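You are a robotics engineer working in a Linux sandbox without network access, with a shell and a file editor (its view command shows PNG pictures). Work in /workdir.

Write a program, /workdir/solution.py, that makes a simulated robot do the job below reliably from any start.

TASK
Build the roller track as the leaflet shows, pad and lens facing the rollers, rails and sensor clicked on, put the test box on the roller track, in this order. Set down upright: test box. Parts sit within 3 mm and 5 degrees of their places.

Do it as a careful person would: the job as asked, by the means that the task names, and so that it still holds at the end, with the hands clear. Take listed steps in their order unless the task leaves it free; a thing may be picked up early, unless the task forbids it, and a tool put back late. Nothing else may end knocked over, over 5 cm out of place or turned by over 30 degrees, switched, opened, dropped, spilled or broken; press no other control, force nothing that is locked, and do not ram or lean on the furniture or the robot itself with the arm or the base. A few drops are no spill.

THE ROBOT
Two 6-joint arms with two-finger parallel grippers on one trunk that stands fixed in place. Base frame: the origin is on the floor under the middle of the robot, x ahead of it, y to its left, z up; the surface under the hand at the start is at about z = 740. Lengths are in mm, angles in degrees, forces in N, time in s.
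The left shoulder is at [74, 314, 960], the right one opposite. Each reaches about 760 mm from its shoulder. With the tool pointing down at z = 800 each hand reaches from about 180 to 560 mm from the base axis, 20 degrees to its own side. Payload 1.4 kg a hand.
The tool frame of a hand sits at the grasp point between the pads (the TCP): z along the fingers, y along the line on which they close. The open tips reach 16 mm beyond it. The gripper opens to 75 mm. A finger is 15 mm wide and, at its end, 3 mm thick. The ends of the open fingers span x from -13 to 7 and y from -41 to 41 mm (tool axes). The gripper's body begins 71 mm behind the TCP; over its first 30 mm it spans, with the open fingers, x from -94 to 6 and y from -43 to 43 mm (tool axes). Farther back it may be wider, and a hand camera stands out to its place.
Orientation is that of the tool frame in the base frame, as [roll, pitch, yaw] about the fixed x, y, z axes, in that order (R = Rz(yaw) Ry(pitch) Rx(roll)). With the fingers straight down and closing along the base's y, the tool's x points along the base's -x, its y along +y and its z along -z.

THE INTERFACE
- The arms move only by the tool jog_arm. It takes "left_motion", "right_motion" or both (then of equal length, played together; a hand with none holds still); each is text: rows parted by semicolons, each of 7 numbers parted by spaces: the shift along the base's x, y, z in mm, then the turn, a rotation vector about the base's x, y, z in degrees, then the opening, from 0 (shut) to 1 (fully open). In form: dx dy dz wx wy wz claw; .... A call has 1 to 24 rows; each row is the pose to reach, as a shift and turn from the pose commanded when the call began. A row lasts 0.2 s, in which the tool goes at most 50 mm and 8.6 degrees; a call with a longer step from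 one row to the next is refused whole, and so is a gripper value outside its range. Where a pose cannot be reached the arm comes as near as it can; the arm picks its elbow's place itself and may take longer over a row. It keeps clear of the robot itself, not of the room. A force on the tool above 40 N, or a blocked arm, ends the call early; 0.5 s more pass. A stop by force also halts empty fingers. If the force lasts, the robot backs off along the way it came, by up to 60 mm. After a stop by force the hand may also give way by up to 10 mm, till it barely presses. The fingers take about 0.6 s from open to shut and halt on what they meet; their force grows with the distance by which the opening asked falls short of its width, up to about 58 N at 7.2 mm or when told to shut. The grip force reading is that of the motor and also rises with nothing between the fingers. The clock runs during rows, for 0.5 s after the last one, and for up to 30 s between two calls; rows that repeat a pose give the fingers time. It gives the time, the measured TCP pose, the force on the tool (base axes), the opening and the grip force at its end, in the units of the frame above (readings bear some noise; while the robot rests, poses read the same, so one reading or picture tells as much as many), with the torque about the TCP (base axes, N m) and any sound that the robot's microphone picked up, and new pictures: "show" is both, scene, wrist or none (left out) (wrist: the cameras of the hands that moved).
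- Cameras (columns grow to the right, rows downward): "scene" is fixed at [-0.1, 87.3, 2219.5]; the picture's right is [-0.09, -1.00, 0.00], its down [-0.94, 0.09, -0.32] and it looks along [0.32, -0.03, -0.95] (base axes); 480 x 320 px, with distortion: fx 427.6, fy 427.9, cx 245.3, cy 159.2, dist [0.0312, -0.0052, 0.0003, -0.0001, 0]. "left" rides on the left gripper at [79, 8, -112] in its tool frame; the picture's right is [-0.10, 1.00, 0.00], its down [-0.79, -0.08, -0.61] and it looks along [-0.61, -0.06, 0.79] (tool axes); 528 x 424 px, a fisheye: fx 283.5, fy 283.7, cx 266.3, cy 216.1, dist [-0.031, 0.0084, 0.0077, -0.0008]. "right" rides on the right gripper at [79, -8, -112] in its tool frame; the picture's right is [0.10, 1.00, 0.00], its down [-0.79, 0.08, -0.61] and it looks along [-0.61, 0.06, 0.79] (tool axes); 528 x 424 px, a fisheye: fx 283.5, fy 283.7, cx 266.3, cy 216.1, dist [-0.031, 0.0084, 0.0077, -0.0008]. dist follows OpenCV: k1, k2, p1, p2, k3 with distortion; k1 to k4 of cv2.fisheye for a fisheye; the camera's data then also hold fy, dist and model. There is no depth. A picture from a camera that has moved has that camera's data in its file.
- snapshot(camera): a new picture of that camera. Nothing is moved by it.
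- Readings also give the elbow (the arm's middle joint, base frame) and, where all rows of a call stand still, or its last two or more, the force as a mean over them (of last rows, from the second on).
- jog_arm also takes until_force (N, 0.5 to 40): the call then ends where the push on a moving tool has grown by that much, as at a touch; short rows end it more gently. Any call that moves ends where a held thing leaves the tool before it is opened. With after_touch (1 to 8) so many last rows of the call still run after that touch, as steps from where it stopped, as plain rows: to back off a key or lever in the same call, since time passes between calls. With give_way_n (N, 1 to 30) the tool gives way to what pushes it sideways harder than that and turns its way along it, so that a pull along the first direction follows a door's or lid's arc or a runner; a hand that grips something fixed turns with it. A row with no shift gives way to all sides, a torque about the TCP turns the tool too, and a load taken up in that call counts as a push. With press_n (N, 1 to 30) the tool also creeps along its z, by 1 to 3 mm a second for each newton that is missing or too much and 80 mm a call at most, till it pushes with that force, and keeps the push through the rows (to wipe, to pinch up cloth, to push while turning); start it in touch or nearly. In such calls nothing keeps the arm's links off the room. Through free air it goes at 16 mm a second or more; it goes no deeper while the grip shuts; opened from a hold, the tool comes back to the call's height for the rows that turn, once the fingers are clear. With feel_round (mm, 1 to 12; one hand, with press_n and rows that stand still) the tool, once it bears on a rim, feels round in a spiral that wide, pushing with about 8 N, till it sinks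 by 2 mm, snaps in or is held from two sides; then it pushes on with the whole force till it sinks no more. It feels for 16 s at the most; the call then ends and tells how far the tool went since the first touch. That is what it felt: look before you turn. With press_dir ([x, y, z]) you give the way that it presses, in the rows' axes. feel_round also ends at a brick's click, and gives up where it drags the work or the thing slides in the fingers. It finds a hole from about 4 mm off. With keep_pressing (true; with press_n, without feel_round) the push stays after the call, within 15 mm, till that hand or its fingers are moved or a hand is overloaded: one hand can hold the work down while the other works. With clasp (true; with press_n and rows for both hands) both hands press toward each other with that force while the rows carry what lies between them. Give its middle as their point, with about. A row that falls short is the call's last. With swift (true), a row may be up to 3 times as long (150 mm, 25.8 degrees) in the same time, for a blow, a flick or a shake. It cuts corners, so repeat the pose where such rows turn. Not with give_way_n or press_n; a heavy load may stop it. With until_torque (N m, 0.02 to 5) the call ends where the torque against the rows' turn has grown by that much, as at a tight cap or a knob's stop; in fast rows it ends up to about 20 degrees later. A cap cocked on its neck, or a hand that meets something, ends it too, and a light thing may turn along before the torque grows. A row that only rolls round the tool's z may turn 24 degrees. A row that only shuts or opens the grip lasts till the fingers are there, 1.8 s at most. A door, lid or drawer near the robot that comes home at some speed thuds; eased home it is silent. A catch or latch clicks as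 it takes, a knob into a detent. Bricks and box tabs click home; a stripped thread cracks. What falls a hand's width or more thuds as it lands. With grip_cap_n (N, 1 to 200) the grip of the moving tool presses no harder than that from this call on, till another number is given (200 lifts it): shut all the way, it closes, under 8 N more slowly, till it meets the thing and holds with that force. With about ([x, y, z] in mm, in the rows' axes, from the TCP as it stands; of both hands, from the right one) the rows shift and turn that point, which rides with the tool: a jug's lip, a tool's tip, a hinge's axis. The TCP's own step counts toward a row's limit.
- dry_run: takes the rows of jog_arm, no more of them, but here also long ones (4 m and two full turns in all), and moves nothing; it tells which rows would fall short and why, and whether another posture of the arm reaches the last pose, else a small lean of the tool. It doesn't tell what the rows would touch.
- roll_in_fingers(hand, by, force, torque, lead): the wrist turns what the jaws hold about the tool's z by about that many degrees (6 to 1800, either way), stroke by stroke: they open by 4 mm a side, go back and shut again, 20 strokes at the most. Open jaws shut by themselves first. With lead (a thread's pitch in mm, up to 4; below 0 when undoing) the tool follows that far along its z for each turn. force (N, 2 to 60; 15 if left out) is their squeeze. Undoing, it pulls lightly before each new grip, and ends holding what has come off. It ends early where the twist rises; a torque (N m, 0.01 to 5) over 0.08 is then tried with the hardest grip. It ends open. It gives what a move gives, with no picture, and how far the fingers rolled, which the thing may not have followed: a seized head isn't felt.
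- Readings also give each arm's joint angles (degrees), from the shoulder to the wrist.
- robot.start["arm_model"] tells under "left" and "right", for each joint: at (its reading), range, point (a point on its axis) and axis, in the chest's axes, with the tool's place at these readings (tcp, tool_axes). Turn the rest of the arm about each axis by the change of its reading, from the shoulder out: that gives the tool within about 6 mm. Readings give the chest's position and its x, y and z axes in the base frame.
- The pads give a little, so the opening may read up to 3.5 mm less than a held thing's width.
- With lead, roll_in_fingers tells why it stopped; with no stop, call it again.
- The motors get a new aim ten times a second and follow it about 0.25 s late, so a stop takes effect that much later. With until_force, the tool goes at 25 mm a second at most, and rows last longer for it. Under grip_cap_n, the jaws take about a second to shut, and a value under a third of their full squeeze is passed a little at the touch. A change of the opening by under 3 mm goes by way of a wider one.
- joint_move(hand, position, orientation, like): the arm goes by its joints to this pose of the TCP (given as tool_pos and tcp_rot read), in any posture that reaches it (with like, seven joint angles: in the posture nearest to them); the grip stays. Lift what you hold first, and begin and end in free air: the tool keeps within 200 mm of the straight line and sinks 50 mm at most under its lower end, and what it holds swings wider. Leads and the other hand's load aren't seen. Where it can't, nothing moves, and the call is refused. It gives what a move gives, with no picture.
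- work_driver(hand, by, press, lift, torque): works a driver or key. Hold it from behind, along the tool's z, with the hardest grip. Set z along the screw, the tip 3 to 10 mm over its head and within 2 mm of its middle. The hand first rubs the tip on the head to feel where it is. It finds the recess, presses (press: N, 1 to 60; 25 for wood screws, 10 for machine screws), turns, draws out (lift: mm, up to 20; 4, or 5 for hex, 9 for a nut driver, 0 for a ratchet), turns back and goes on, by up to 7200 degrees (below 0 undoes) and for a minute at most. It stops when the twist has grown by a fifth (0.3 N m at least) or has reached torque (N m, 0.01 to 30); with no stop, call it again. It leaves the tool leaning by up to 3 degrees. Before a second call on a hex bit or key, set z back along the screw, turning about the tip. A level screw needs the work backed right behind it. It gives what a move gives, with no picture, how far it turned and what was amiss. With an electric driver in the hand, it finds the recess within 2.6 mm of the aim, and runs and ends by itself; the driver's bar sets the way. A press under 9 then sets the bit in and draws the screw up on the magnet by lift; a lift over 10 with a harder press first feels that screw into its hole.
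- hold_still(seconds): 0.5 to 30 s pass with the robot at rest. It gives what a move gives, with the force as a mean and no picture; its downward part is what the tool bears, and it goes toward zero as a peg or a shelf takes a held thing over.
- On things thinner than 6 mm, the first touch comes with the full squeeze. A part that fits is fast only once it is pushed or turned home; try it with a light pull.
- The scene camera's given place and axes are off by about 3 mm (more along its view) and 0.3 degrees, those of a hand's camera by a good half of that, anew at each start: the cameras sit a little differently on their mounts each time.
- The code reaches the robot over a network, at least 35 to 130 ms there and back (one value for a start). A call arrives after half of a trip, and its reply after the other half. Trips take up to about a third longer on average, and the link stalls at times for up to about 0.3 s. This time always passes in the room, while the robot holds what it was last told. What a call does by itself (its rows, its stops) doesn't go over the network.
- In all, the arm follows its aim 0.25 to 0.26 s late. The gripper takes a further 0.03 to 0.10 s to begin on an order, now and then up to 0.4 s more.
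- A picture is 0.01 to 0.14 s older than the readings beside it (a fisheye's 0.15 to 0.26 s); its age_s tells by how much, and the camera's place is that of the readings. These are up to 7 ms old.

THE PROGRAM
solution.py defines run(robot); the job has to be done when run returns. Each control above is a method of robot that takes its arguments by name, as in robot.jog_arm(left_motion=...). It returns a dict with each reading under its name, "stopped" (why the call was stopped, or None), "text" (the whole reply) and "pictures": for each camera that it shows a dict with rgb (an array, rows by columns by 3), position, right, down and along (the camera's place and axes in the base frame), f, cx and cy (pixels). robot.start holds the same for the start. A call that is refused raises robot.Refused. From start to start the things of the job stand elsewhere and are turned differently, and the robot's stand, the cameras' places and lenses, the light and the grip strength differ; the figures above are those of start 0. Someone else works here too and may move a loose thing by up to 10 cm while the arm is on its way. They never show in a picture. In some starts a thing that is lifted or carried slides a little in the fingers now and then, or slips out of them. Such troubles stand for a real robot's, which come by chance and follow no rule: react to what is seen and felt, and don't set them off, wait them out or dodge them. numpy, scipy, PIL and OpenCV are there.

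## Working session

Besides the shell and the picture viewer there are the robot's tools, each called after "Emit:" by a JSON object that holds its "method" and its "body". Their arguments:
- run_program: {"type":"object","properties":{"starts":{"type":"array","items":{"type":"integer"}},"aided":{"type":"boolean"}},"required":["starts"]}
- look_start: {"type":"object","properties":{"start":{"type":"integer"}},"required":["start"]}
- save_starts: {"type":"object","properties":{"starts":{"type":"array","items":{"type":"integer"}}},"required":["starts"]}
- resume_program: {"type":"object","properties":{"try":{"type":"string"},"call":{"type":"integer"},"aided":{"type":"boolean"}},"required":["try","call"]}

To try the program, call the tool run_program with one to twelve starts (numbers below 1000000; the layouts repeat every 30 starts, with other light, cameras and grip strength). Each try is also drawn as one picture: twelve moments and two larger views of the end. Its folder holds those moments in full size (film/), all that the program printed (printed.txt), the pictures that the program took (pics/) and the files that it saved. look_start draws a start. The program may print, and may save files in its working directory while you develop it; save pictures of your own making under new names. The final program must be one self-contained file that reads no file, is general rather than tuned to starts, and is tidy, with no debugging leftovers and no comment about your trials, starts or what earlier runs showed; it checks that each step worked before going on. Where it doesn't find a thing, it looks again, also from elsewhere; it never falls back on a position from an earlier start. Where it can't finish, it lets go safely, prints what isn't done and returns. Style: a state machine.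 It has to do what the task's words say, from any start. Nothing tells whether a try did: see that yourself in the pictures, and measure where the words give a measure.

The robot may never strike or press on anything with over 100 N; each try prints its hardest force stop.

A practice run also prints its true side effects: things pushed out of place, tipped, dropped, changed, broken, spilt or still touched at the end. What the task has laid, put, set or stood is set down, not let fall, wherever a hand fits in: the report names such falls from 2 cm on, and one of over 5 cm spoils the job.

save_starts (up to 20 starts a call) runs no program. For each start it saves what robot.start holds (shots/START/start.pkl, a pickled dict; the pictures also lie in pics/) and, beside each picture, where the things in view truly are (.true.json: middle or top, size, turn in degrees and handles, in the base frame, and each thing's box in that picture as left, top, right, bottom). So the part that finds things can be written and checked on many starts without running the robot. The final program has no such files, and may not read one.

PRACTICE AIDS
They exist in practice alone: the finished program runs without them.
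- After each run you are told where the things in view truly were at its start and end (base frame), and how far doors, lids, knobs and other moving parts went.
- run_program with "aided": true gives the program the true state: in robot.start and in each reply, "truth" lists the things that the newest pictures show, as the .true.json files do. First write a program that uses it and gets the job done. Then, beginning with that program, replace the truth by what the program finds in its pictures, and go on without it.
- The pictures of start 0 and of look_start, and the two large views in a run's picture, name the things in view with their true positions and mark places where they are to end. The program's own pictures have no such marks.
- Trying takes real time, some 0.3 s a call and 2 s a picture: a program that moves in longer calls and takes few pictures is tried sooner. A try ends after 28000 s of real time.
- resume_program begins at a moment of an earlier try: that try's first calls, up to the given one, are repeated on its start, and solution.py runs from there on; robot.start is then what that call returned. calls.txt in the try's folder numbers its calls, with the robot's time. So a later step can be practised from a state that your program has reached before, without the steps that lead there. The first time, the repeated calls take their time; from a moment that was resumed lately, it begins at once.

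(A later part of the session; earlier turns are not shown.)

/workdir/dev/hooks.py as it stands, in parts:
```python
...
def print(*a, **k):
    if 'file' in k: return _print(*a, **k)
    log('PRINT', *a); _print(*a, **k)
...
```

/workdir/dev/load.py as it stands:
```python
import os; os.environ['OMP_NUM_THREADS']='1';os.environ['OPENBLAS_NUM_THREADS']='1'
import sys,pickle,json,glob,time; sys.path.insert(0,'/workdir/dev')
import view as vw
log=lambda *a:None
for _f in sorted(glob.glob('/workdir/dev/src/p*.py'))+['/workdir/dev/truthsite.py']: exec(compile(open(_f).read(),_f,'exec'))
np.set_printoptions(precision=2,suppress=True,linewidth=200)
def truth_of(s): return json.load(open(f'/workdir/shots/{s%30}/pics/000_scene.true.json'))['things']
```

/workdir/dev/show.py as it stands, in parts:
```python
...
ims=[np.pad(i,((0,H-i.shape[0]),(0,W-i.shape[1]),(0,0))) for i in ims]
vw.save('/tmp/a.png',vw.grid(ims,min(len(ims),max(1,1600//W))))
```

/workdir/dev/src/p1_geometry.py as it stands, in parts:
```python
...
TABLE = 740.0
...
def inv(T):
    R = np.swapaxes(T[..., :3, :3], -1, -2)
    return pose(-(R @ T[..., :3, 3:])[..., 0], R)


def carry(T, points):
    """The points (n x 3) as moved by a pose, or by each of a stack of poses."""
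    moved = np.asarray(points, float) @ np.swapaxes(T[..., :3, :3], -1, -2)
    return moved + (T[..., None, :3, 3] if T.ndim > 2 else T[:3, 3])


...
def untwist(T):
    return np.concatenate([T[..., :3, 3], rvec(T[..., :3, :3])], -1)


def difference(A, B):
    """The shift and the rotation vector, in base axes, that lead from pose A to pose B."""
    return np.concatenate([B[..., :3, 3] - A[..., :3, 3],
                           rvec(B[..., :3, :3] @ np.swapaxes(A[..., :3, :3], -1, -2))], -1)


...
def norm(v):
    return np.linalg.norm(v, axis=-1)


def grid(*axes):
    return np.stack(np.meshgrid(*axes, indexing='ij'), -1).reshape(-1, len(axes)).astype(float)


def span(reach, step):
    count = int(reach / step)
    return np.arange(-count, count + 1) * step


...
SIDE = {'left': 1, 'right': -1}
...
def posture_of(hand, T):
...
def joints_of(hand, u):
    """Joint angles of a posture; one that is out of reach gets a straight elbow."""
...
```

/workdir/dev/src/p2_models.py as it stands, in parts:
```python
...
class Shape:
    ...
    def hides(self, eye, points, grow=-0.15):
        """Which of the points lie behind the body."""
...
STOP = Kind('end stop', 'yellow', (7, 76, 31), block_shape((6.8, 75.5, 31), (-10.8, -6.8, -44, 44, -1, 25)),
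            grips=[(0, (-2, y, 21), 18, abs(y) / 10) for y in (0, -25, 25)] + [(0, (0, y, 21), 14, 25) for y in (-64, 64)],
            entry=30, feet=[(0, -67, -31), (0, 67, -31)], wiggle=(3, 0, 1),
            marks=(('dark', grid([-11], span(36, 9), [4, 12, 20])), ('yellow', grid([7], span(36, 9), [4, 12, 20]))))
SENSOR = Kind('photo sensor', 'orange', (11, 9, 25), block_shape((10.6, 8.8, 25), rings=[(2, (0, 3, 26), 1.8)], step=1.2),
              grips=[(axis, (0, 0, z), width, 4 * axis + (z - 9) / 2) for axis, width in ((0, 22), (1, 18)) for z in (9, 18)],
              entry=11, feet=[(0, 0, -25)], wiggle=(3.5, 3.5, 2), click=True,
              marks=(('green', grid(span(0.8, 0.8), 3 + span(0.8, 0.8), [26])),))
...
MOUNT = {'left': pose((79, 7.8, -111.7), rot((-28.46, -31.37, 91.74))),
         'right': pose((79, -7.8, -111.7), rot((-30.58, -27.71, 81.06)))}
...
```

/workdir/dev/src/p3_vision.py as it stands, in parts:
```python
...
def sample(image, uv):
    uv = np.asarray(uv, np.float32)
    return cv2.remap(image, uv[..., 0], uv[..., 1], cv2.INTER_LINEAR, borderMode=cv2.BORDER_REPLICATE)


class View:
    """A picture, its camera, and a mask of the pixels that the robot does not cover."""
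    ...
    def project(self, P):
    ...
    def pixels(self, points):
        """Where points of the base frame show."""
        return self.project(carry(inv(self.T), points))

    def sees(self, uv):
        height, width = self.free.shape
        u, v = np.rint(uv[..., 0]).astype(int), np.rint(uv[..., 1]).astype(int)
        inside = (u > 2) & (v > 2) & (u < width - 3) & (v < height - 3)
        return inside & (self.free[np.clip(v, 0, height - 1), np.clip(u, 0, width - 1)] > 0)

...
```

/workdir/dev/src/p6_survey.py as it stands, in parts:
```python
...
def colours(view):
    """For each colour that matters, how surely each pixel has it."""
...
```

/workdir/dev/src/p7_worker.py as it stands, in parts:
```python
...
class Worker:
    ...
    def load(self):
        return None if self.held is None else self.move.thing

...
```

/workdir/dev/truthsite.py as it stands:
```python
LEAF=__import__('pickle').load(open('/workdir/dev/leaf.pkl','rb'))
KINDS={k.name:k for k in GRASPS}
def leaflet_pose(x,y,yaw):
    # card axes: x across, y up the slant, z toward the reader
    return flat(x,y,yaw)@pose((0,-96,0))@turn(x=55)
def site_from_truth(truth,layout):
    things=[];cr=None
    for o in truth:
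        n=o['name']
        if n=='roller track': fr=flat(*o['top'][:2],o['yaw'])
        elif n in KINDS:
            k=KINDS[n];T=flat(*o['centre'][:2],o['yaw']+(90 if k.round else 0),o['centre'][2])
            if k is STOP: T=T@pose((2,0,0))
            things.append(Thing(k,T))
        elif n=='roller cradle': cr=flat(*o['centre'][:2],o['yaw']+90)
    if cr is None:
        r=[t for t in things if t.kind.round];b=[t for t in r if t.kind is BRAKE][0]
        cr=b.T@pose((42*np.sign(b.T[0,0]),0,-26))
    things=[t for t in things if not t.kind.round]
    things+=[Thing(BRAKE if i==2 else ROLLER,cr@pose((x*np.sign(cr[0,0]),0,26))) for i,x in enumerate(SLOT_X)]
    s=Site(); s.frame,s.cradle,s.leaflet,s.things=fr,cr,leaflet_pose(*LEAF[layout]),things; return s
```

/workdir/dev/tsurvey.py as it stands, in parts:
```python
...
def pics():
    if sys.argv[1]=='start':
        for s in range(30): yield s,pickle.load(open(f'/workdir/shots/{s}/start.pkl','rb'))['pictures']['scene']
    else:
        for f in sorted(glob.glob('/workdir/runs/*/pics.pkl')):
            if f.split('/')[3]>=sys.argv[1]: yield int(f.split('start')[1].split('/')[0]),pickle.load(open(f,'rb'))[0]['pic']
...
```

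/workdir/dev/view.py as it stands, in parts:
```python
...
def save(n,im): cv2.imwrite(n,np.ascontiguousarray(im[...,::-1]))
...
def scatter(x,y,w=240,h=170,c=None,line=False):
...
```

Emit:
{"method": "run_program", "body": {"starts": [24,8,4,22,20,3], "aided": true}}

```text
start 24: the program ran to its end; ended at 134 s after 66 calls; force stops 0; side effects: track idler is still touched; picture: runs/012_start24/film.png
truly, at the start (base frame, mm): track roller middle [205.0, 213.0, 766.0], turned 178.0 degrees; track roller middle [247.0, 212.0, 766.0], turned 178.0 degrees; track roller middle [331.0, 209.0, 766.0], turned 178.0 degrees; track roller middle [373.0, 208.0, 766.0], turned 178.0 degrees; track roller middle [415.0, 207.0, 766.0], turned 178.0 degrees; brake roller middle [289.0, 210.0, 766.0], turned 178.0 degrees; track roller middle [457.0, 205.0, 766.0], turned 178.0 degrees; end stop middle [476.0, -414.0, 771.0], turned 168.0 degrees; guide rail middle [378.0, 82.0, 753.0], turned -171.0 degrees; guide rail middle [266.0, -192.0, 753.0], turned -91.0 degrees; photo sensor middle [205.0, -204.0, 765.0], turned -105.0 degrees; test box middle [321.0, -419.0, 775.0], turned 92.0 degrees; roller track top [405.0, -91.0, 796.0], turned -90.0 degrees; roller cradle middle [330.0, 209.0, 754.0], turned -92.0 degrees; leaflet middle [696.0, -161.0, 873.0], turned -86.0 degrees
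truly, at the end (base frame, mm): track roller middle [205.0, 213.0, 766.0], turned 178.0 degrees; track roller middle [247.0, 212.0, 766.0], turned 178.0 degrees; track roller middle [402.0, -215.0, 816.0], turned -90.0 degrees; track roller middle [373.0, 208.0, 766.0], turned 178.0 degrees; track roller middle [415.0, 207.0, 766.0], turned 178.0 degrees; brake roller middle [289.0, 210.0, 766.0], turned 178.0 degrees; track roller middle [457.0, 205.0, 766.0], turned 178.0 degrees; end stop middle [476.0, -414.0, 771.0], turned 168.0 degrees; guide rail middle [378.0, 82.0, 753.0], turned -171.0 degrees; guide rail middle [266.0, -192.0, 753.0], turned -91.0 degrees; photo sensor middle [205.0, -204.0, 765.0], turned -105.0 degrees; test box middle [321.0, -419.0, 775.0], turned 92.0 degrees; roller track top [405.0, -91.0, 796.0], turned -90.0 degrees; leaflet middle [696.0, -161.0, 873.0], turned -86.0 degrees; roller cradle middle [330.0, 209.0, 754.0], turned -92.0 degrees
grasp: the fingers are held up above the part
push_home: the track roller is not seen in the hand
push_home: the track roller is not seen in the hand
push_home: the track roller is not seen in the hand

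start 8: the program ran to its end; ended at 106 s after 65 calls; force stops 0; side effects: track idler is still touched; picture: runs/012_start8/film.png
truly, at the start (base frame, mm): track roller middle [293.0, 257.0, 766.0], turned 172.0 degrees; track roller middle [334.0, 251.0, 766.0], turned 172.0 degrees; track roller middle [418.0, 240.0, 766.0], turned 172.0 degrees; track roller middle [459.0, 235.0, 766.0], turned 172.0 degrees; track roller middle [501.0, 229.0, 766.0], turned 172.0 degrees; brake roller middle [376.0, 246.0, 766.0], turned 172.0 degrees; track roller middle [543.0, 224.0, 766.0], turned 172.0 degrees; end stop middle [301.0, -364.0, 771.0], turned -12.0 degrees; guide rail middle [242.0, -46.0, 753.0], turned 87.0 degrees; guide rail middle [293.0, -18.0, 753.0], turned -87.0 degrees; photo sensor middle [565.0, -260.0, 765.0], turned -38.0 degrees; test box middle [413.0, -504.0, 775.0], turned -46.0 degrees; roller track top [455.0, -41.0, 796.0], turned -90.0 degrees; roller cradle middle [417.0, 241.0, 754.0], turned -98.0 degrees
truly, at the end (base frame, mm): track roller middle [293.0, 257.0, 766.0], turned 172.0 degrees; track roller middle [455.0, -163.0, 815.0], turned -91.0 degrees; track roller middle [418.0, 240.0, 766.0], turned 172.0 degrees; track roller middle [459.0, 235.0, 766.0], turned 172.0 degrees; track roller middle [501.0, 229.0, 766.0], turned 172.0 degrees; brake roller middle [376.0, 246.0, 766.0], turned 172.0 degrees; track roller middle [543.0, 224.0, 766.0], turned 172.0 degrees; end stop middle [301.0, -364.0, 771.0], turned -12.0 degrees; guide rail middle [242.0, -46.0, 753.0], turned 87.0 degrees; guide rail middle [293.0, -18.0, 753.0], turned -87.0 degrees; photo sensor middle [565.0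, -260.0, 765.0], turned -38.0 degrees; test box middle [413.0, -504.0, 775.0], turned -46.0 degrees; roller track top [455.0, -41.0, 796.0], turned -90.0 degrees; leaflet middle [791.0, -70.0, 873.0], turned -84.0 degrees; roller cradle middle [417.0, 241.0, 754.0], turned -98.0 degrees
push_home: the track roller is not seen in the hand
push_home: the track roller is not seen in the hand
push_home: the track roller is not seen in the hand

start 4: the program ran to its end; ended at 128 s after 44 calls; force stops 0; side effects: none; picture: runs/012_start4/film.png
truly, at the start (base frame, mm): track roller middle [247.0, 192.0, 766.0], turned -174.0 degrees; track roller middle [288.0, 197.0, 766.0], turned -174.0 degrees; track roller middle [372.0, 206.0, 766.0], turned -174.0 degrees; track roller middle [413.0, 211.0, 766.0], turned -174.0 degrees; track roller middle [455.0, 215.0, 766.0], turned -174.0 degrees; brake roller middle [330.0, 201.0, 766.0], turned -174.0 degrees; track roller middle [497.0, 220.0, 766.0], turned -174.0 degrees; end stop middle [531.0, -401.0, 771.0], turned 28.0 degrees; guide rail middle [210.0, -167.0, 753.0], turned -92.0 degrees; guide rail middle [255.0, -74.0, 753.0], turned 92.0 degrees; photo sensor middle [401.0, -129.0, 765.0], turned 174.0 degrees; test box middle [381.0, -446.0, 775.0], turned 14.0 degrees; roller track top [405.0, -91.0, 796.0], turned -90.0 degrees; roller cradle middle [371.0, 206.0, 754.0], turned -84.0 degrees; leaflet middle [727.0, -184.0, 873.0], turned -94.0 degrees
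truly, at the end (base frame, mm): track roller middle [247.0, 192.0, 766.0], turned -174.0 degrees; track roller middle [288.0, 197.0, 766.0], turned -174.0 degrees; track roller middle [372.0, 206.0, 766.0], turned -174.0 degrees; track roller middle [413.0, 211.0, 766.0], turned -174.0 degrees; track roller middle [455.0, 215.0, 766.0], turned -174.0 degrees; brake roller middle [330.0, 201.0, 766.0], turned -174.0 degrees; track roller middle [497.0, 220.0, 766.0], turned -174.0 degrees; end stop middle [531.0, -401.0, 771.0], turned 28.0 degrees; guide rail middle [210.0, -167.0, 753.0], turned -92.0 degrees; guide rail middle [255.0, -74.0, 753.0], turned 92.0 degrees; photo sensor middle [401.0, -129.0, 765.0], turned 174.0 degrees; test box middle [381.0, -446.0, 775.0], turned 14.0 degrees; roller track top [405.0, -91.0, 796.0], turned -90.0 degrees
inspect: the photo sensor is not where it was
not found: ['brake roller']

start 22: the program ran to its end; ended at 225 s after 112 calls; force stops 0; side effects: track idler is still touched; picture: runs/012_start22/film.png
truly, at the start (base frame, mm): track roller middle [289.0, 126.0, 766.0], turned -161.0 degrees; track roller middle [329.0, 139.0, 766.0], turned -161.0 degrees; track roller middle [408.0, 167.0, 766.0], turned -161.0 degrees; track roller middle [448.0, 181.0, 766.0], turned -161.0 degrees; track roller middle [488.0, 194.0, 766.0], turned -161.0 degrees; brake roller middle [369.0, 153.0, 766.0], turned -161.0 degrees; track roller middle [528.0, 208.0, 766.0], turned -161.0 degrees; end stop middle [312.0, -541.0, 771.0], turned 150.0 degrees; guide rail middle [250.0, -143.0, 753.0], turned -87.0 degrees; guide rail middle [329.0, -185.0, 753.0], turned -85.0 degrees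; photo sensor middle [579.0, -163.0, 765.0], turned -131.0 degrees; test box middle [429.0, -521.0, 775.0], turned 113.0 degrees; roller track top [455.0, -141.0, 796.0], turned -90.0 degrees; roller cradle middle [408.0, 167.0, 754.0], turned -71.0 degrees
truly, at the end (base frame, mm): track roller middle [453.0, -267.0, 784.0], turned 90.0 degrees; track roller middle [454.0, -183.0, 784.0], turned 90.0 degrees; track roller middle [458.0, -137.0, 831.0], turned -90.0 degrees; track roller middle [488.0, 194.0, 766.0], turned -161.0 degrees; brake roller middle [369.0, 153.0, 766.0], turned -161.0 degrees; track roller middle [528.0, 208.0, 766.0], turned -161.0 degrees; end stop middle [312.0, -541.0, 771.0], turned 150.0 degrees; guide rail middle [250.0, -143.0, 753.0], turned -87.0 degrees; guide rail middle [329.0, -185.0, 753.0], turned -85.0 degrees; photo sensor middle [579.0, -163.0, 765.0], turned -131.0 degrees; test box middle [429.0, -521.0, 775.0], turned 113.0 degrees; roller track top [455.0, -141.0, 796.0], turned -90.0 degrees; leaflet middle [776.0, -95.0, 873.0], turned -98.0 degrees; roller cradle middle [408.0, 167.0, 754.0], turned -71.0 degrees
inspect: the photo sensor is not where it was
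inspect: the photo sensor is not where it was
inspect: the photo sensor is not where it was
inspect: the photo sensor is not where it was
align: the track roller is not seen in the hand
bring: the track roller is not seen in the hand
bring: the track roller is not seen in the hand
bring: the track roller is not seen in the hand

start 20: the program ran to its end; ended at 494 s after 309 calls; force stops 0; side effects: none; picture: runs/012_start20/film.png
truly, at the start (base frame, mm): track roller middle [298.0, 452.0, 766.0], turned 155.0 degrees; track roller middle [336.0, 434.0, 766.0], turned 155.0 degrees; track roller middle [412.0, 398.0, 766.0], turned 155.0 degrees; track roller middle [450.0, 381.0, 766.0], turned 155.0 degrees; track roller middle [489.0, 363.0, 766.0], turned 155.0 degrees; brake roller middle [374.0, 416.0, 766.0], turned 155.0 degrees; track roller middle [527.0, 345.0, 766.0], turned 155.0 degrees; end stop middle [445.0, -366.0, 771.0], turned 127.0 degrees; guide rail middle [227.0, 69.0, 753.0], turned 92.0 degrees; guide rail middle [290.0, 92.0, 753.0], turned -100.0 degrees; photo sensor middle [262.0, -323.0, 765.0], turned 90.0 degrees; test box middle [433.0, -242.0, 775.0], turned 170.0 degrees; roller track top [455.0, 59.0, 796.0], turned -90.0 degrees; roller cradle middle [412.0, 399.0, 754.0], turned -115.0 degrees
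truly, at the end (base frame, mm): track roller middle [456.0, -67.0, 784.0], turned -90.0 degrees; track roller middle [455.0, 17.0, 784.0], turned 90.0 degrees; track roller middle [456.0, 58.0, 784.0], turned 90.0 degrees; track roller middle [454.0, 101.0, 784.0], turned 90.0 degrees; track roller middle [455.0, 143.0, 784.0], turned 90.0 degrees; brake roller middle [455.0, -25.0, 784.0], turned 90.0 degrees; track roller middle [454.0, 185.0, 784.0], turned 90.0 degrees; end stop middle [455.0, -103.0, 799.0], turned 90.0 degrees; guide rail middle [388.0, 59.0, 811.0], turned 90.0 degrees; guide rail middle [522.0, 59.0, 811.0], turned -90.0 degrees; photo sensor middle [262.0, -323.0, 765.0], turned 90.0 degrees; test box middle [433.0, -242.0, 775.0], turned 170.0 degrees; roller track top [455.0, 59.0, 796.0], turned -90.0 degrees; leaflet middle [792.0, 1.0, 873.0], turned -80.0 degrees; roller cradle middle [411.0, 399.0, 754.0], turned -115.0 degrees
push_home: the track roller is not seen in the hand
push_home: the track roller is not seen in the hand
push_home: the track roller is not seen in the hand
push_home: the brake roller is not seen in the hand
inspect: the end stop is not where it should be
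inspect: the end stop is not where it should be
inspect: the end stop is not where it should be
inspect: the end stop is not where it should be

start 3: the program ran to its end; ended at 207 s after 125 calls; force stops 0; side effects: track idler is still touched; picture: runs/012_start3/film.png
truly, at the start (base frame, mm): track roller middle [276.0, 257.0, 766.0], turned -173.0 degrees; track roller middle [318.0, 261.0, 766.0], turned -173.0 degrees; track roller middle [401.0, 271.0, 766.0], turned -173.0 degrees; track roller middle [443.0, 276.0, 766.0], turned -173.0 degrees; track roller middle [484.0, 281.0, 766.0], turned -173.0 degrees; brake roller middle [359.0, 266.0, 766.0], turned -173.0 degrees; track roller middle [526.0, 285.0, 766.0], turned -173.0 degrees; end stop middle [559.0, -302.0, 771.0], turned -64.0 degrees; guide rail middle [248.0, -70.0, 753.0], turned 73.0 degrees; guide rail middle [316.0, 148.0, 753.0], turned 178.0 degrees; photo sensor middle [278.0, -421.0, 765.0], turned 57.0 degrees; test box middle [265.0, -296.0, 775.0], turned 163.0 degrees; roller track top [405.0, -41.0, 796.0], turned -90.0 degrees; roller cradle middle [400.0, 271.0, 754.0], turned -83.0 degrees
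truly, at the end (base frame, mm): track roller middle [276.0, 256.0, 766.0], turned -173.0 degrees; track roller middle [406.0, -167.0, 784.0], turned -90.0 degrees; track roller middle [404.0, -83.0, 784.0], turned -90.0 degrees; track roller middle [406.0, -41.0, 784.0], turned -90.0 degrees; track roller middle [402.0, 2.0, 820.0], turned -93.0 degrees; brake roller middle [359.0, 266.0, 766.0], turned -173.0 degrees; track roller middle [526.0, 285.0, 766.0], turned -173.0 degrees; end stop middle [559.0, -302.0, 771.0], turned -64.0 degrees; guide rail middle [248.0, -70.0, 753.0], turned 73.0 degrees; guide rail middle [316.0, 148.0, 753.0], turned 178.0 degrees; photo sensor middle [278.0, -421.0, 765.0], turned 57.0 degrees; test box middle [265.0, -296.0, 775.0], turned 163.0 degrees; roller track top [405.0, -41.0, 796.0], turned -90.0 degrees; roller cradle middle [400.0, 271.0, 754.0], turned -83.0 degrees; leaflet middle [740.0, -25.0, 873.0], turned -82.0 degrees
push_home: the track roller is not seen in the hand
push_home: the track roller is not seen in the hand
push_home: the track roller is not seen in the hand
push_home: the track roller is not seen in the hand
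```

```bash
cd /workdir/runs; grep -B14 -m1 'not seen in the hand' 012_start8/log.txt | cut -c1-170; echo; grep -B22 -m1 'PRINT' 012_start4/log.txt | cut -c1-150; echo; grep -B12 -m1 'PRINT inspect' 012_start20/log.txt | cut -c1-150;  grep -B9 -m1 'held up' 012_start24/log.txt | cut -c1-150; grep -h -B3 'PRINT inspect' 012_start22/log.txt | cut -c1-150 | head -12
```

```text
   72  137s c34 p12       colour grey 0.83 of 55
   72  138s c34 p12       fit n2802 0.73 of 627 [ 0.3  0.3  0.4 -0.1  0.  -0. ]
   72  138s c34 p12    feet [ 0.2 -0.  18.4] [-0.7 -0.  18. ] turn [-0.2 -0.2  0.4]
   74  143s c36 p13       fit n86 0.72 of 95 [ 0.1  0.  -0.3  0.   0.2  0. ]
   74  143s c36 p13       colour grey 0.83 of 55
   74  143s c36 p13       fit n2802 0.75 of 666 [ 1.6 -1.7 -0.5  0.4  0.4  0.1]
   74  143s c36 p13    feet [ 1.5  1.1 21.8] [ 2.   1.1 22.6] turn [ 0.3 -0.4 -0.2]
   74  143s c36 p13 STATE push_home
   76  151s c38 p14       fit n86 0.63 of 93 [-0.   0.1 -1.  -0.   0.9 -0.1]
   76  151s c38 p14       colour grey 0.82 of 52
   76  151s c38 p14       fit n2802 0.73 of 611 [-0.6  2.1  0.8 -0.7 -0.4  0.1]
   76  151s c38 p14    feet [-1.   0.3  9.1] [-0.3  0.2 11.8] turn [ 1.2  1.4 -0.3]
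   79  158s c40 p15       fit n86 0.54 of 93 [ 0.1 -0.  -0.3 -0.  -0.  -0. ]
   79  158s c40 p15       fit n86 0.54 of 93 [-2.8 -0.1  0.4  0.   1.4  0.1]
   79  158s c40 p15 PRINT push_home: the track roller is not seen in the hand

   33   58s c12 p4       colour yellow 0.38 of 27
   33   58s c12 p4    facing [1.54 1.01]
   33   58s c12 p4       colour yellow 0.83 of 144
   33   58s c12 p4 STATE choose
   33   58s c12 p4 STATE inspect
   38   67s c14 p5       fit n2802 0.72 of 1356 [ 3.7 -0.5 -2.3 -0.2  0.9  0.6]
   38   67s c14 p5    colour 0.42 [0. 3.] -42
   38   67s c14 p5       fit n312 0.39 of 96 [-7.6 -2.4  0.5  0.  -0.  -8. ]
   38   67s c14 p5       fit n312 0.47 of 111 [-2.7 -3.7 -0.3 -0.2  0.3 -4.6]
   38   68s c14 p5       fit n312 0.44 of 111 [ -1.1  -2.7   0.9  -0.2   0.1 -10.6]
   38   68s c14 p5       fit n312 0.79 of 111 [-0.6 -1.7 -0.9  0.4  0.  37. ]
   38   68s c14 p5       fit n312 0.80 of 111 [-0.7 -1.7 -0.7  0.4  0.  15.8]
   38   68s c14 p5       fit n312 0.81 of 111 [ 0.1  0.1 -1.1  0.3  0.1  1.1]
   38   69s c14 p5       fit n312 0.52 of 111 [-2.  -1.6 -1.9 -0.5  0.2 -0.1]
   38   69s c14 p5       fit n312 0.72 of 111 [ 0.1  0.2 -1.2  0.3  0.2  1.4]
   38   70s c14 p5       fit n312 0.49 of 111 [-1.9 -1.6 -1.6 -0.5  0.3  0.6]
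   38   70s c14 p5       colour green 0.64 of 9
   38   70s c14 p5       colour green 0.18 of 9
   38   70s c14 p5       colour green 0.00 of 9
   38   70s c14 p5       colour green 0.00 of 9
   38   70s c14 p5    facing [1.45 0.7  0.72 0.49]
   38   70s c14 p5       colour orange 0.51 of 88
   38   70s c14 p5 PRINT inspect: the photo sensor is not where it was

  432  820s c282 p105    feet [0.3 0.3 2.3] [-0.1  0.3  3. ] turn [0.3 0.4 0.2]
  432  820s c282 p105 STATE release
  436  824s c285 p105 STATE verify
  436  828s c286 p106       fit n4796 0.77 of 1795 [-1.7 -2.2 -0.6 -0.1  0.   0.1]
  436  828s c286 p106       fit n548 0.80 of 255 [-0.2 -0.8  0.3 -0.2  0.   0. ]
  436  828s c286 p106       colour yellow 0.84 of 283
  436  828s c286 p106 seated [-0.2 -0.8  0.3 -0.2  0.   0. ]
  436  828s c286 p106 STATE choose
  436  828s c286 p106 STATE inspect
  443  836s c288 p107       fit n5344 0.76 of 1936 [ 1.9  3.7 -0.2 -0.2 -0.3 -0.2]
  443  837s c288 p107       fit n548 0.69 of 233 [ 0.3  0.3 -0.2  0.4 -0.5 -0. ]
  443  837s c288 p107       colour yellow 0.50 of 260
  443  837s c288 p107 PRINT inspect: the end stop is not where it should be
   50   94s c19 p7       colour grey 0.67 of 77
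   50   94s c19 p7    moved [ 0.8 -3.2  0.   0.  -0.  -0.2]
   50   94s c19 p7    hover [ 5.5  0.1  9.  -0.4  0.8 -0. ]
   52  100s c21 p8       fit n1662 0.76 of 1150 [-0.1  0.8 -0.   0.1  0.  -0. ]
   52  100s c21 p8       fit n86 0.78 of 119 [-0.1  0.4  0.5 -0.3  0.  -0.1]
   52  101s c21 p8       colour grey 0.71 of 77
   52  101s c21 p8    moved [ 0.7 -2.   0.   0.  -0.  -0.2]
   52  101s c21 p8    hover [-1.2 -1.6 -1.3  0.1 -0.3 -0.1]
   56  103s c22 p8    down [-0.2  3.7  7.2  0.8 -0.3 -0.1]
   56  103s c22 p8 PRINT grasp: the fingers are held up above the part
   40   66s c14 p4       colour green 0.00 of 9
   40   66s c14 p4    facing [0.74 0.5  1.56 0.5 ]
   40   66s c14 p4       colour orange 0.56 of 88
   40   66s c14 p4 PRINT inspect: the photo sensor is not where it was
--
   61   99s c21 p7       colour green 0.00 of 9
   61   99s c21 p7    facing [1.51 0.51 0.75 0.51]
   61   99s c21 p7       colour orange 0.56 of 95
   61   99s c21 p7 PRINT inspect: the photo sensor is not where it was
--
   81  131s c28 p10       colour green 0.00 of 9
   81  131s c28 p10    facing [0.75 0.51 1.47 0.5 ]
```

```bash
cd /workdir/dev; cat > pp.py <<'E'
# pp.py run:pic[:colour] ... raw|overlay|colour map, env S scale, C crop (in rotated picture)
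from load import *
s=float(os.environ.get('S',1)); crop=eval(os.environ.get('C','None')); ims=[]; cache={}
for a in sys.argv[1:]:
    r,i,*c=a.split(':'); n,st=r.split('_')
    if r not in cache: cache[r]=pickle.load(open(f'/workdir/runs/{n}_start{st}/pics.pkl','rb'))
    p=cache[r][int(i)]; im=p['pic']['rgb']
    if c and c[0]!='raw':
        v=View(p['pic'])
        if 'T' in p: v.T=p['T']; v.free=np.unpackbits(p['free'])[:v.free.size].reshape(v.free.shape)
        im=np.dstack([colours(v)[k]*255 for k in (c*3)[:3]]).astype('u1')
    im=cv2.resize(im,None,fx=s,fy=s,interpolation=cv2.INTER_CUBIC)
    if not c:
      for k,f in enumerate(p['fits'][-int(os.environ.get('N',3)):]):
        for uv,w in zip(f['uv'],f['w']):
            cv2.circle(im,tuple(np.rint(((uv+.5)*s-.5)*16).astype(int).tolist()),10,((0,255,0),(0,255,255),(255,255,0))[k%3] if w>.5 else (255,0,0),-1,cv2.LINE_AA,4)
    if p['cam']!='scene': im=im[::-1,::-1]
    if crop: im=im[int(crop[1]*s):int(crop[3]*s),int(crop[0]*s):int(crop[2]*s)]
    im=np.ascontiguousarray(im); cv2.putText(im,a,(4,16),0,.55,(255,0,255),2); ims.append(im)
H=max(i.shape[0] for i in ims);W=max(i.shape[1] for i in ims)
ims=[np.pad(i,((0,H-i.shape[0]),(0,W-i.shape[1]),(0,0))) for i in ims]
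vw.save('/tmp/a.png',vw.grid(ims,min(len(ims),max(1,1600//W))))
E
python3 pp.py 012_8:15 012_4:5:raw 012_4:5:orange:brown:blue 012_20:107:raw 012_20:107:yellow:brown:blue 012_4:6:raw
```

```text
(no output)
```

View /tmp/a.png

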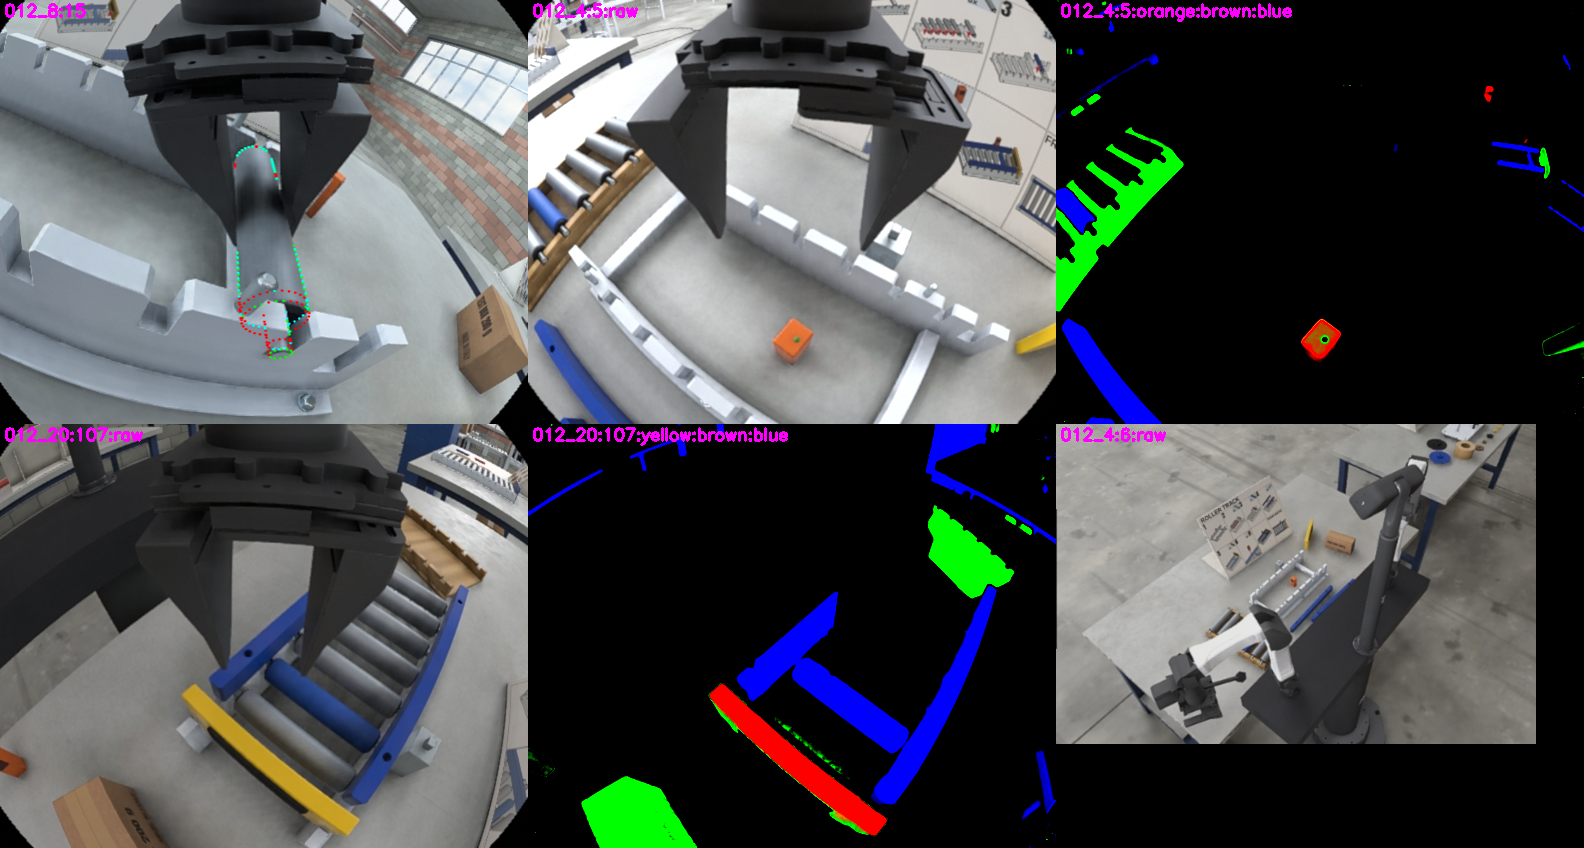

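```bash
cd /workdir/runs; grep -E 'facing|colour (dark|yellow)|STATE approach end' 012_start20/log.txt | cut -c1-130 | head -40 | awk '{printf "%s | ", $0; if(NR%3==0) print ""}' | tr -s ' '; cd ../dev; cat > m.py <<'E'
from load import *
print([tuple(np.round(pickle.load(open(f'/workdir/shots/{s}/start.pkl','rb'))['pictures']['scene']['position'],-1).astype(int).tolist()) for s in range(30)])
E
python3 m.py
```

```text
 29 50s c10 p3 colour dark 0.41 of 9 | 29 50s c10 p3 colour yellow 0.96 of 27 | 29 50s c10 p3 colour dark 0.01 of 27 | 
 29 50s c10 p3 colour yellow 0.00 of 0 | 29 50s c10 p3 facing [1.66 0.73] | 29 50s c10 p3 colour yellow 0.92 of 227 | 
 34 60s c12 p4 facing [1.51 0.9 0.71 0.43] | 387 743s c257 p95 STATE approach end stop right via [ 446.1 -367.9 771. ] [ 390. -400. 771.] tool [ 0. 0. -1.] [ 0. 0. -1.] | 400 756s c260 p96 colour dark 0.06 of 27 | 
 400 756s c260 p96 colour yellow 0.00 of 0 | 400 756s c260 p96 colour dark 0.00 of 9 | 400 756s c260 p96 colour yellow 1.00 of 27 | 
 400 756s c260 p96 facing [0.91 1.48] | 400 756s c260 p96 colour yellow 0.86 of 300 | 400 756s c260 p96 STATE approach end stop right seat [ 447.4 -366.2 771. ] [459.3 -97.3 799. ] tool [ 0.1 0.1 -1. ] [ 0.1 -0. | 
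 403 762s c262 p97 colour dark 0.14 of 18 | 403 762s c262 p97 colour yellow 1.00 of 9 | 403 762s c262 p97 colour dark 0.00 of 9 | 
 403 762s c262 p97 colour yellow 1.00 of 27 | 403 762s c262 p97 facing [1.27 1.42] | 403 762s c262 p97 colour yellow 0.84 of 221 | 
 406 769s c265 p98 colour dark 0.20 of 9 | 406 769s c265 p98 colour yellow 0.00 of 0 | 406 769s c265 p98 colour dark 0.00 of 9 | 
 406 769s c265 p98 colour yellow 1.00 of 27 | 406 769s c265 p98 facing [1.04 1.4 ] | 406 769s c265 p98 colour yellow 0.73 of 200 | 
 409 775s c267 p99 colour dark 0.25 of 18 | 409 775s c267 p99 colour yellow 0.00 of 0 | 409 775s c267 p99 colour dark 0.00 of 9 | 
 409 775s c267 p99 colour yellow 1.00 of 27 | 409 775s c267 p99 facing [1.09 1.39] | 409 775s c267 p99 colour yellow 0.87 of 260 | 
 418 787s c272 p100 colour yellow 0.70 of 285 | 422 796s c274 p101 colour yellow 0.73 of 285 | 423 800s c276 p102 colour yellow 0.71 of 285 | 
 425 806s c278 p103 colour yellow 0.69 of 285 | 428 812s c280 p104 colour yellow 0.72 of 285 | 432 819s c282 p105 colour yellow 0.70 of 285 | 
 436 828s c286 p106 colour yellow 0.84 of 283 | [(0, 90, 2220), (180, 20, 1960), (270, 290, 1890), (240, -260, 1820), (-390, 800, 2190), (110, -110, 1850), (-70, -400, 2190), (260, 50, 1850), (90, 0, 2190), (160, 220, 1880), (110, -40, 2250), (270, -580, 1760), (-70, 370, 1730), (230, 40, 1880), (230, -100, 1860), (120, -210, 1830), (80, 190, 1820), (190, 30, 1910), (40, 320, 2190), (260, -170, 1820), (220, -160, 1870), (200, 150, 1870), (180, -370, 1850), (160, 230, 1800), (170, -400, 1800), (-10, 210, 2220), (260, -340, 1810), (250, -340, 1800), (90, 300, 1860), (140, 70, 1870)]
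```

```bash
cd /workdir/dev; S=0.75 python3 pp.py 012_20:3:raw 012_20:96:raw 012_20:97:raw 012_20:99:raw; cat > m.py <<'E'
from load import *
for f in sorted(glob.glob('/workdir/runs/012*/pics.pkl')):
  P=pickle.load(open(f,'rb'))
  for i,p in enumerate(P):
    if p['cam']=='scene' or 'T' not in p or not (i<6 or 95<i<100): continue
    v=View(p['pic']);v.T=p['T'];v.free=np.unpackbits(p['free'])[:v.free.size].reshape(v.free.shape)
    uv=v.pixels(grid(range(200, 700, 10), span(500, 10), [TABLE])); t=sample(v.smooth,uv[v.sees(uv)][None])[0]; grey=np.median(t[t.sum(1)>=np.percentile(t.sum(1),35)],0)
    out=[]
    for k in (STOP,SENSOR):
      F=[x for x in p['fits'] if 0]
      st=P[min(i+1,len(P)-1)].get('state')
      if not st: continue
      T=[x[1] for x in st['things'] if x[0]==k.name]
      if not T or norm(T[0][:3,3]-v.T[:3,3])>260: continue
      T=T[0];M=inv(v.T)@T
      for nm,pts in ([('pad',grid([-11],span(36,9),[4,12,20])),('padtop',grid([-9],span(36,9),[25])),('back',grid([7],span(36,9),[4,12,20])),('top',grid([0],span(60,9),[31]))] if k is STOP else [('top',grid([-7,7],[-5,0],[25])),('led',np.array([[0,3,26.]]))]):
        uv=v.project(carry(M,pts)); ok=v.sees(uv)&~k.shape.hides(inv(M)[:3,3],pts,-.45)
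        if ok.any(): c=np.log((np.median(sample(v.smooth,uv[ok][None])[0],0)+4)/(grey+4)); out.append('%s h%.0f s%.2f v%.2f'%(nm,np.degrees(np.arctan2(c[2]-c[1],c[0]-c[1])),np.hypot(c[2]-c[1],c[0]-c[1]),c.max()))
    if out: print(f.split('/')[3],i,*out,sep=' | ')
E
python3 m.py
```

```text
012_start20 | 3 | pad h-32 s0.04 v-0.77 | padtop h-69 s0.39 v-1.23 | back h-76 s0.65 v-0.09 | top h-81 s1.36 v0.28
012_start20 | 4 | top h-37 s0.81 v0.21 | led h-124 s0.71 v-0.24
012_start20 | 96 | pad h-59 s0.05 v-0.50 | padtop h-71 s0.18 v-0.48 | back h-78 s0.94 v-0.24 | top h-81 s1.32 v0.31
012_start20 | 97 | pad h-65 s0.04 v-0.50 | padtop h-67 s0.10 v-0.49 | back h-79 s0.93 v0.05 | top h-81 s1.29 v0.30
012_start20 | 98 | pad h-91 s0.06 v-0.51 | padtop h-74 s0.07 v-0.48 | back h-78 s0.88 v-0.07 | top h-82 s1.33 v0.20
012_start20 | 99 | pad h-83 s0.04 v-0.52 | padtop h-80 s0.10 v-0.47 | back h-78 s0.87 v-0.16 | top h-82 s1.26 v0.19
012_start22 | 3 | padtop h-76 s0.69 v-1.27 | back h-72 s0.62 v-0.25 | top h-80 s1.25 v0.06
012_start24 | 3 | pad h-64 s0.05 v-0.63 | padtop h-74 s0.32 v-1.23 | back h-76 s0.56 v0.03 | top h-83 s1.32 v0.31
012_start24 | 4 | top h-42 s0.85 v0.11 | led h-128 s0.89 v-0.37
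012_start3 | 3 | pad h-55 s0.06 v-0.77 | padtop h-75 s0.63 v-0.89 | back h-74 s0.54 v0.12 | top h-81 s1.28 v0.31
012_start3 | 4 | top h-35 s0.73 v0.18 | led h-107 s0.64 v-0.39
012_start4 | 4 | pad h-48 s0.05 v-0.98 | padtop h-53 s0.10 v-1.70 | top h-82 s1.42 v0.31
012_start8 | 3 | pad h-7 s0.01 v-0.67 | padtop h-67 s0.21 v-1.34 | back h-76 s0.58 v-0.11 | top h-79 s1.03 v0.25
012_start8 | 4 | top h-44 s0.92 v0.27 | led h-124 s0.87 v-0.34
```

View /tmp/a.png

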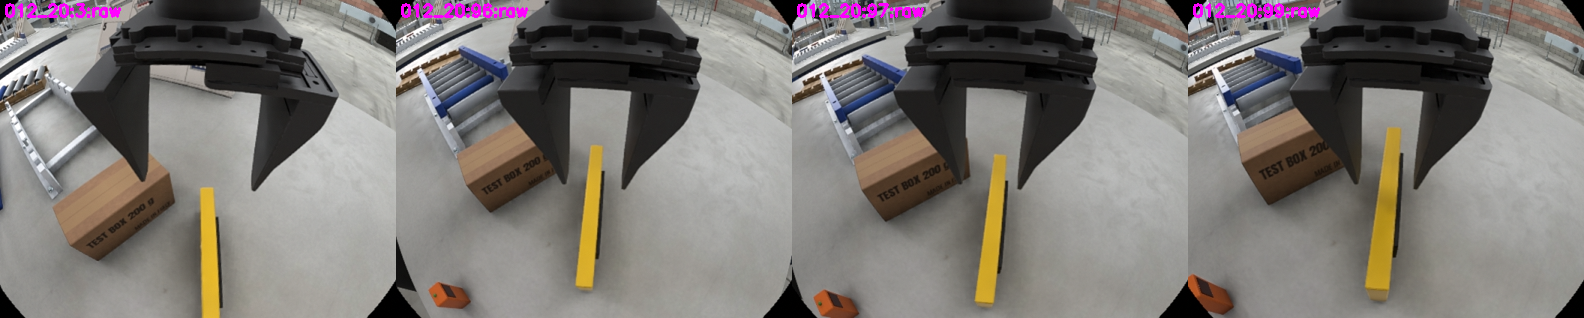

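```bash
cd /workdir/runs; grep -E 'feet|STATE (approach|find_seat|push_home|release)|seated|hover|down|heard' 012_start20/log.txt | sed -E 's/^ *[0-9]+ +[0-9]+s c[0-9]+ //; s/ +/ /g; s/\[ /[/g; s/turn.*//; s/STATE //; s/ (left|right) (seat|via).*/ \1/; s/^p[0-9]+ //' | awk '/^approach/{print ""} {printf "%s; ", $0}' | sed -E 's/hover \[([^ ]+ [^ ]+ [^ ]+)[^]]*\]/H[\1]/g; s/down \[([^ ]+ [^ ]+ [^ ]+)[^]]*\]/D[\1]/g; s/feet //g' | tail -n +4 | cut -c1-520
```

```text
approach track roller left; H[-1.1 1. -7.4]; H[0.1 1.9 2.3]; D[3. 0.5 0.6]; [3.7 -3.3 59.4] [1.3 -3.3 58.1] ; [0.4 -2.2 24. ] [0.5 -2.2 23.3] ; [0.7 -1. 21. ] [0.9 -1. 20.5] ; push_home; [-1.5 1.8 47.8] [-1. 1.8 48.7] ; [-2.5 -1.7 34.7] [-1.9 -1.7 32.4] ; [0.3 0.1 21.6] [0.2 0.1 21.1] ; push_home; [0.1 -1.1 -0.2] [-0. -1.1 0. ] ; release; seated [-0.4 -1.2 -0.7 0.6 -0. -0.3]; 
approach track roller left; H[-0.7 -1.1 -6.9]; H[0.2 1.3 1.9]; D[0.5 1.9 1.4]; [4.3 -1.9 56.5] [2. -1.9 55.5] ; [-0.2 0.5 22.7] [0.1 0.5 22.1] ; push_home; [-0.5 1.3 -0.2] [0.2 1.3 0.7] ; release; seated [-0.2 1.2 -0.7 0.6 0. -0.3]; 
approach track roller left; H[-1. -0.9 -5.8]; H[-0.9 1.6 1.4]; D[1.1 1.9 2.1]; [1.6 -1.2 59.5] [-0.2 -1.3 57.5] ; [1.8 0.2 22.5] [1.5 0.2 22.5] ; push_home; [0.1 0.5 -0.4] [0.4 0.5 1.4] ; release; seated [-0.1 0.1 -0.2 0.6 -0. -0.4]; 
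approach track roller left; H[-3.1 -0.3 -3.5]; D[1.1 1.6 -0.7]; [2.6 -0.9 48.3] [0.6 -1. 49.6] ; [-0.3 -1.1 30.8] [-0.3 -1.1 28.5] ; [-1.1 1.1 21.8] [-0.1 1.1 21.3] ; push_home; [-0.4 0.6 -0.3] [0.2 0.6 0.7] ; release; seated [-0.1 0.8 0.3 0.8 0. -0.4]; 
approach brake roller left; H[-2.8 1.8 -4.7]; H[0.1 4.5 2.5]; H[-0.4 -1.2 0.5]; D[3.2 0.6 2.2]; [4.9 -1.3 53.5] [3.9 -1.4 52.3] ; [1.2 -2.2 25.2] [0.8 -2.2 25.2] ; [-0.1 -0.6 19.6] [-0.3 -0.6 20.1] ; push_home; [0.4 5.3 46.5] [1.3 5.3 46.8] ; [-4.8 -1.8 31.8] [-4.3 -1.8 30.8] ; [1.5 0.7 18.8] [1. 0.7 19.7] ; [1.8 0.6 19.5] [1.3 0.6 20.3] ; push_home; [0.2 0.9 0.2] [0.2 0.8 1.9] ; release; seated [-0.1 0.5 -0.5 0.3 0. -0.2]; 
approach guide rail left; H[0.4 1. -4.5]; D[-1.1 0.7 1.1]; [1.8 0.4 48.6] [1.8 1. 47.9] ; [-1. -2.2 14.3] [-1. -2.1 13.2] ; [-1.1 -1.6 15.8] [-1.1 -1.4 15.2] ; find_seat; [-2.2 0.8 13. ] [-2.2 0.2 12.8] ; [-0.1 0.5 5.4] [-0.2 0. 1.9] ; push_home; [0.8 0.7 0.5] [0.8 0.6 -0.9] ; REPLY None ['heard: snap']; [0.3 0.6 -1.4] [0.3 0.4 -1.2] ; release; seated [-0.7 -0.4 -0.3 -1.5 0.1 -0. ]; 
approach guide rail left; H[0.3 3.8 -3.1]; H[1.6 -0.6 1.5]; D[-0.3 -1.9 2.]; [3.1 0.3 44. ] [3.1 2.5 45.1] ; [1.9 -3. 18.5] [1.9 -1.9 21.7] ; [1.6 0.6 11.3] [1.5 -0.1 15. ] ; [-0.2 -0.2 17.9] [-0.2 -0.9 18.8] ; find_seat; [-0.6 1. 8.1] [-0.6 0.6 6.9] ; push_home; [-0. 0.7 0.2] [-0. 0.5 1. ] ; [0.1 0.6 -1. ] [0.1 0.4 1.1] ; [0.2 0.6 -2. ] [0.2 0.4 1. ] ; REPLY None ['heard: snap']; [-0.1 0.3 -4.5] [-0.1 0.2 -1.6] ; release; seated [-0.3 0.7 -1.3 -0.1 0.1 -0. ]; 
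approach end stop right; 
approach end stop right; H[-5.8 -0.4 -3.8]; H[4.4 -0.5 -1.7]; D[0.5 -2.1 -0.6]; [-4.8 -1.1 70. ] [-6. -1.2 66.1] ; [-2. -2.7 30. ] [-3.1 -2.7 28.8] ; [0.6 -2.3 33.2] [0.5 -2.4 30. ] ; [1.7 1.1 37.1] [1.9 1.1 37.8] ; push_home; [0.3 2.9 2. ] [0. 2.9 3. ] ; [0.3 0.3 2.3] [-0.1 0.3 3. ] ; release; seated [-0.2 -0.8 0.3 -0.2 0. 0. ]; 
```

```bash
cd /workdir/dev; cat > m.py <<'E'
from load import *
P=pickle.load(open('/workdir/runs/012_start20/pics.pkl','rb'))
for h in SIDE:
    D=np.array([untwist(inv(MOUNT[h])@inv(p['read'])@View(p['pic']).T) for p in P if p['cam']==h]); print(h,len(D),D.mean(0),D.std(0),np.abs(D-D.mean(0)).max(0))
for i in range(86,100):
    p=P[i]; h=p['cam']; q=lambda T:joints_of(h,posture_of(h,T))
    print(i,h,'dq aim',(q(p['aim'])-q(P[i-1]['aim'])).round(1),'lag',(q(p['aim'])-q(p['read'])).round(1),'err',difference(p['read'],p['T']@inv(p['mount']))[:3].round(1))
E
python3 m.py
```

```text
left 92 [ 0.79  0.56  0.02  0.03 -0.05  0.09] [0.58 0.79 0.76 0.04 0.05 0.05] [1.27 1.66 1.78 0.13 0.22 0.12]
right 18 [ 0.14 -0.3   0.63 -0.01 -0.06  0.1 ] [0.32 0.28 0.16 0.04 0.04 0.04] [0.7  0.52 0.38 0.1  0.1  0.1 ]
86 left dq aim [-18.   12.3 -41.7  26.2   3.4 -19.3] lag [ 0.1  0.5 -0.6  0.3  0.2 -0.1] err [ 4.4  3.8 -1.1]
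87 left dq aim [ 0.5  1.2  4.  -6.3  0.5 -0.1] lag [ 0.3  0.2  0.4 -0.6  0.6  0.1] err [ 5.5  5.7 -0.5]
88 left dq aim [ 0.3 -1.2  2.4 -2.3 -0.2  0. ] lag [ 0.3 -0.6  0.5 -0.5  0.4  0. ] err [ 5.8  6.3 -1.3]
89 left dq aim [-0.1 -1.2  0.6 -0.4 -0.5  0.1] lag [ 0.2 -0.8  0.8 -0.6  0.1  0.1] err [ 5.6  6.4 -1.2]
90 left dq aim [-0.1  1.1  1.4 -1.9 -1.1  0.1] lag [ 0.2 -0.1  0.1  0.1 -0.4  0.1] err [ 6.6  6.2 -1.1]
91 left dq aim [ 0.   0.7  1.1 -2.2  0.4 -0. ] lag [ 0.1  0.4  0.2 -0.4 -0.2 -0. ] err [ 6.3  6.5 -1.5]
92 left dq aim [-0.   0.8  0.4 -0.6 -0.8  0. ] lag [ 0.1  1.   0.6 -0.9 -1.  -0. ] err [ 6.2  6.8 -1. ]
93 left dq aim [-0.   0.8  0.4 -0.6 -0.8  0. ] lag [ 0.   1.7  1.  -1.4 -1.9 -0.2] err [ 6.2  6.9 -0.5]
94 left dq aim [-0.   1.1  0.6 -0.9 -1.   0. ] lag [ 0.1  2.7  1.3 -1.7 -2.7 -0. ] err [6.5 7.  0.1]
95 left dq aim [ 0.5 -9.  -8.8 14.7  3.   0.4] lag [ 0.3 -0.4 -0.5  0.6 -0.   0.3] err [ 5.2  5.5 -1.4]
96 right dq aim [ -51.3   -8.4   19.4   -8.6    3.1 -177.6] lag [ 0.2  0.5 -0.4  0.1  0.2 -0.2] err [ 3.3 -1.2  0.6]
97 right dq aim [-0.9 -4.4  7.2 -7.4 -4.6 -1.4] lag [-0.2 -0.4  0.5 -0.3 -0.1 -0.1] err [ 4.  -1.1 -0.4]
98 right dq aim [-0.4  2.9  4.4 -7.7 -0.2  0.2] lag [-0.2  0.6  0.1 -0.4 -0.4  0.1] err [ 4.6 -0.8 -0.8]
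99 right dq aim [-0.8 -0.1  1.3 -0.8 -0.7 -0.6] lag [-0.2  0.6  0.1 -0.3 -0.2  0.1] err [ 4.  -1.2  0.7]
```

```bash
cd /workdir/dev; cat > m.py <<'E'
from load import *
X=[];Y=[]
for f in sorted(glob.glob('/workdir/runs/012*/pics.pkl'))+glob.glob('/workdir/runs/009*/pics.pkl'):
  P=pickle.load(open(f,'rb'))
  for a,b in zip(P,P[1:]):
    if a['cam']!=b['cam'] or 'aim' not in a or 'aim' not in b: continue
    h=a['cam']; q=lambda T:joints_of(h,posture_of(h,T))
    st=b['state']
    if st['held'] is not None:
        z=((b['T']@inv(b['mount'])@st['held'])[2,3]-st['place'][2,3]); nm=st['things'][st['target']][0]
        if z<KINDS[nm].entry+2: continue
    if (st['held'] is None)!=(a['state']['held'] is None): continue
    X.append(q(b['aim'])-q(a['read'])); Y.append(q(b['aim'])-q(b['read']))
X=np.array(X);Y=np.array(Y)
vw.save('/tmp/a.png',vw.grid([vw.scatter(np.clip(X[:,j],-6,6),np.clip(Y[:,j],-1.5,1.5),400,260) for j in range(6)],3))
E
python3 m.py
```

```text
Traceback (most recent call last):
  File "/workdir/dev/m.py", line 8, in <module>
    st=b['state']
       ~^^^^^^^^^
KeyError: 'state'
```

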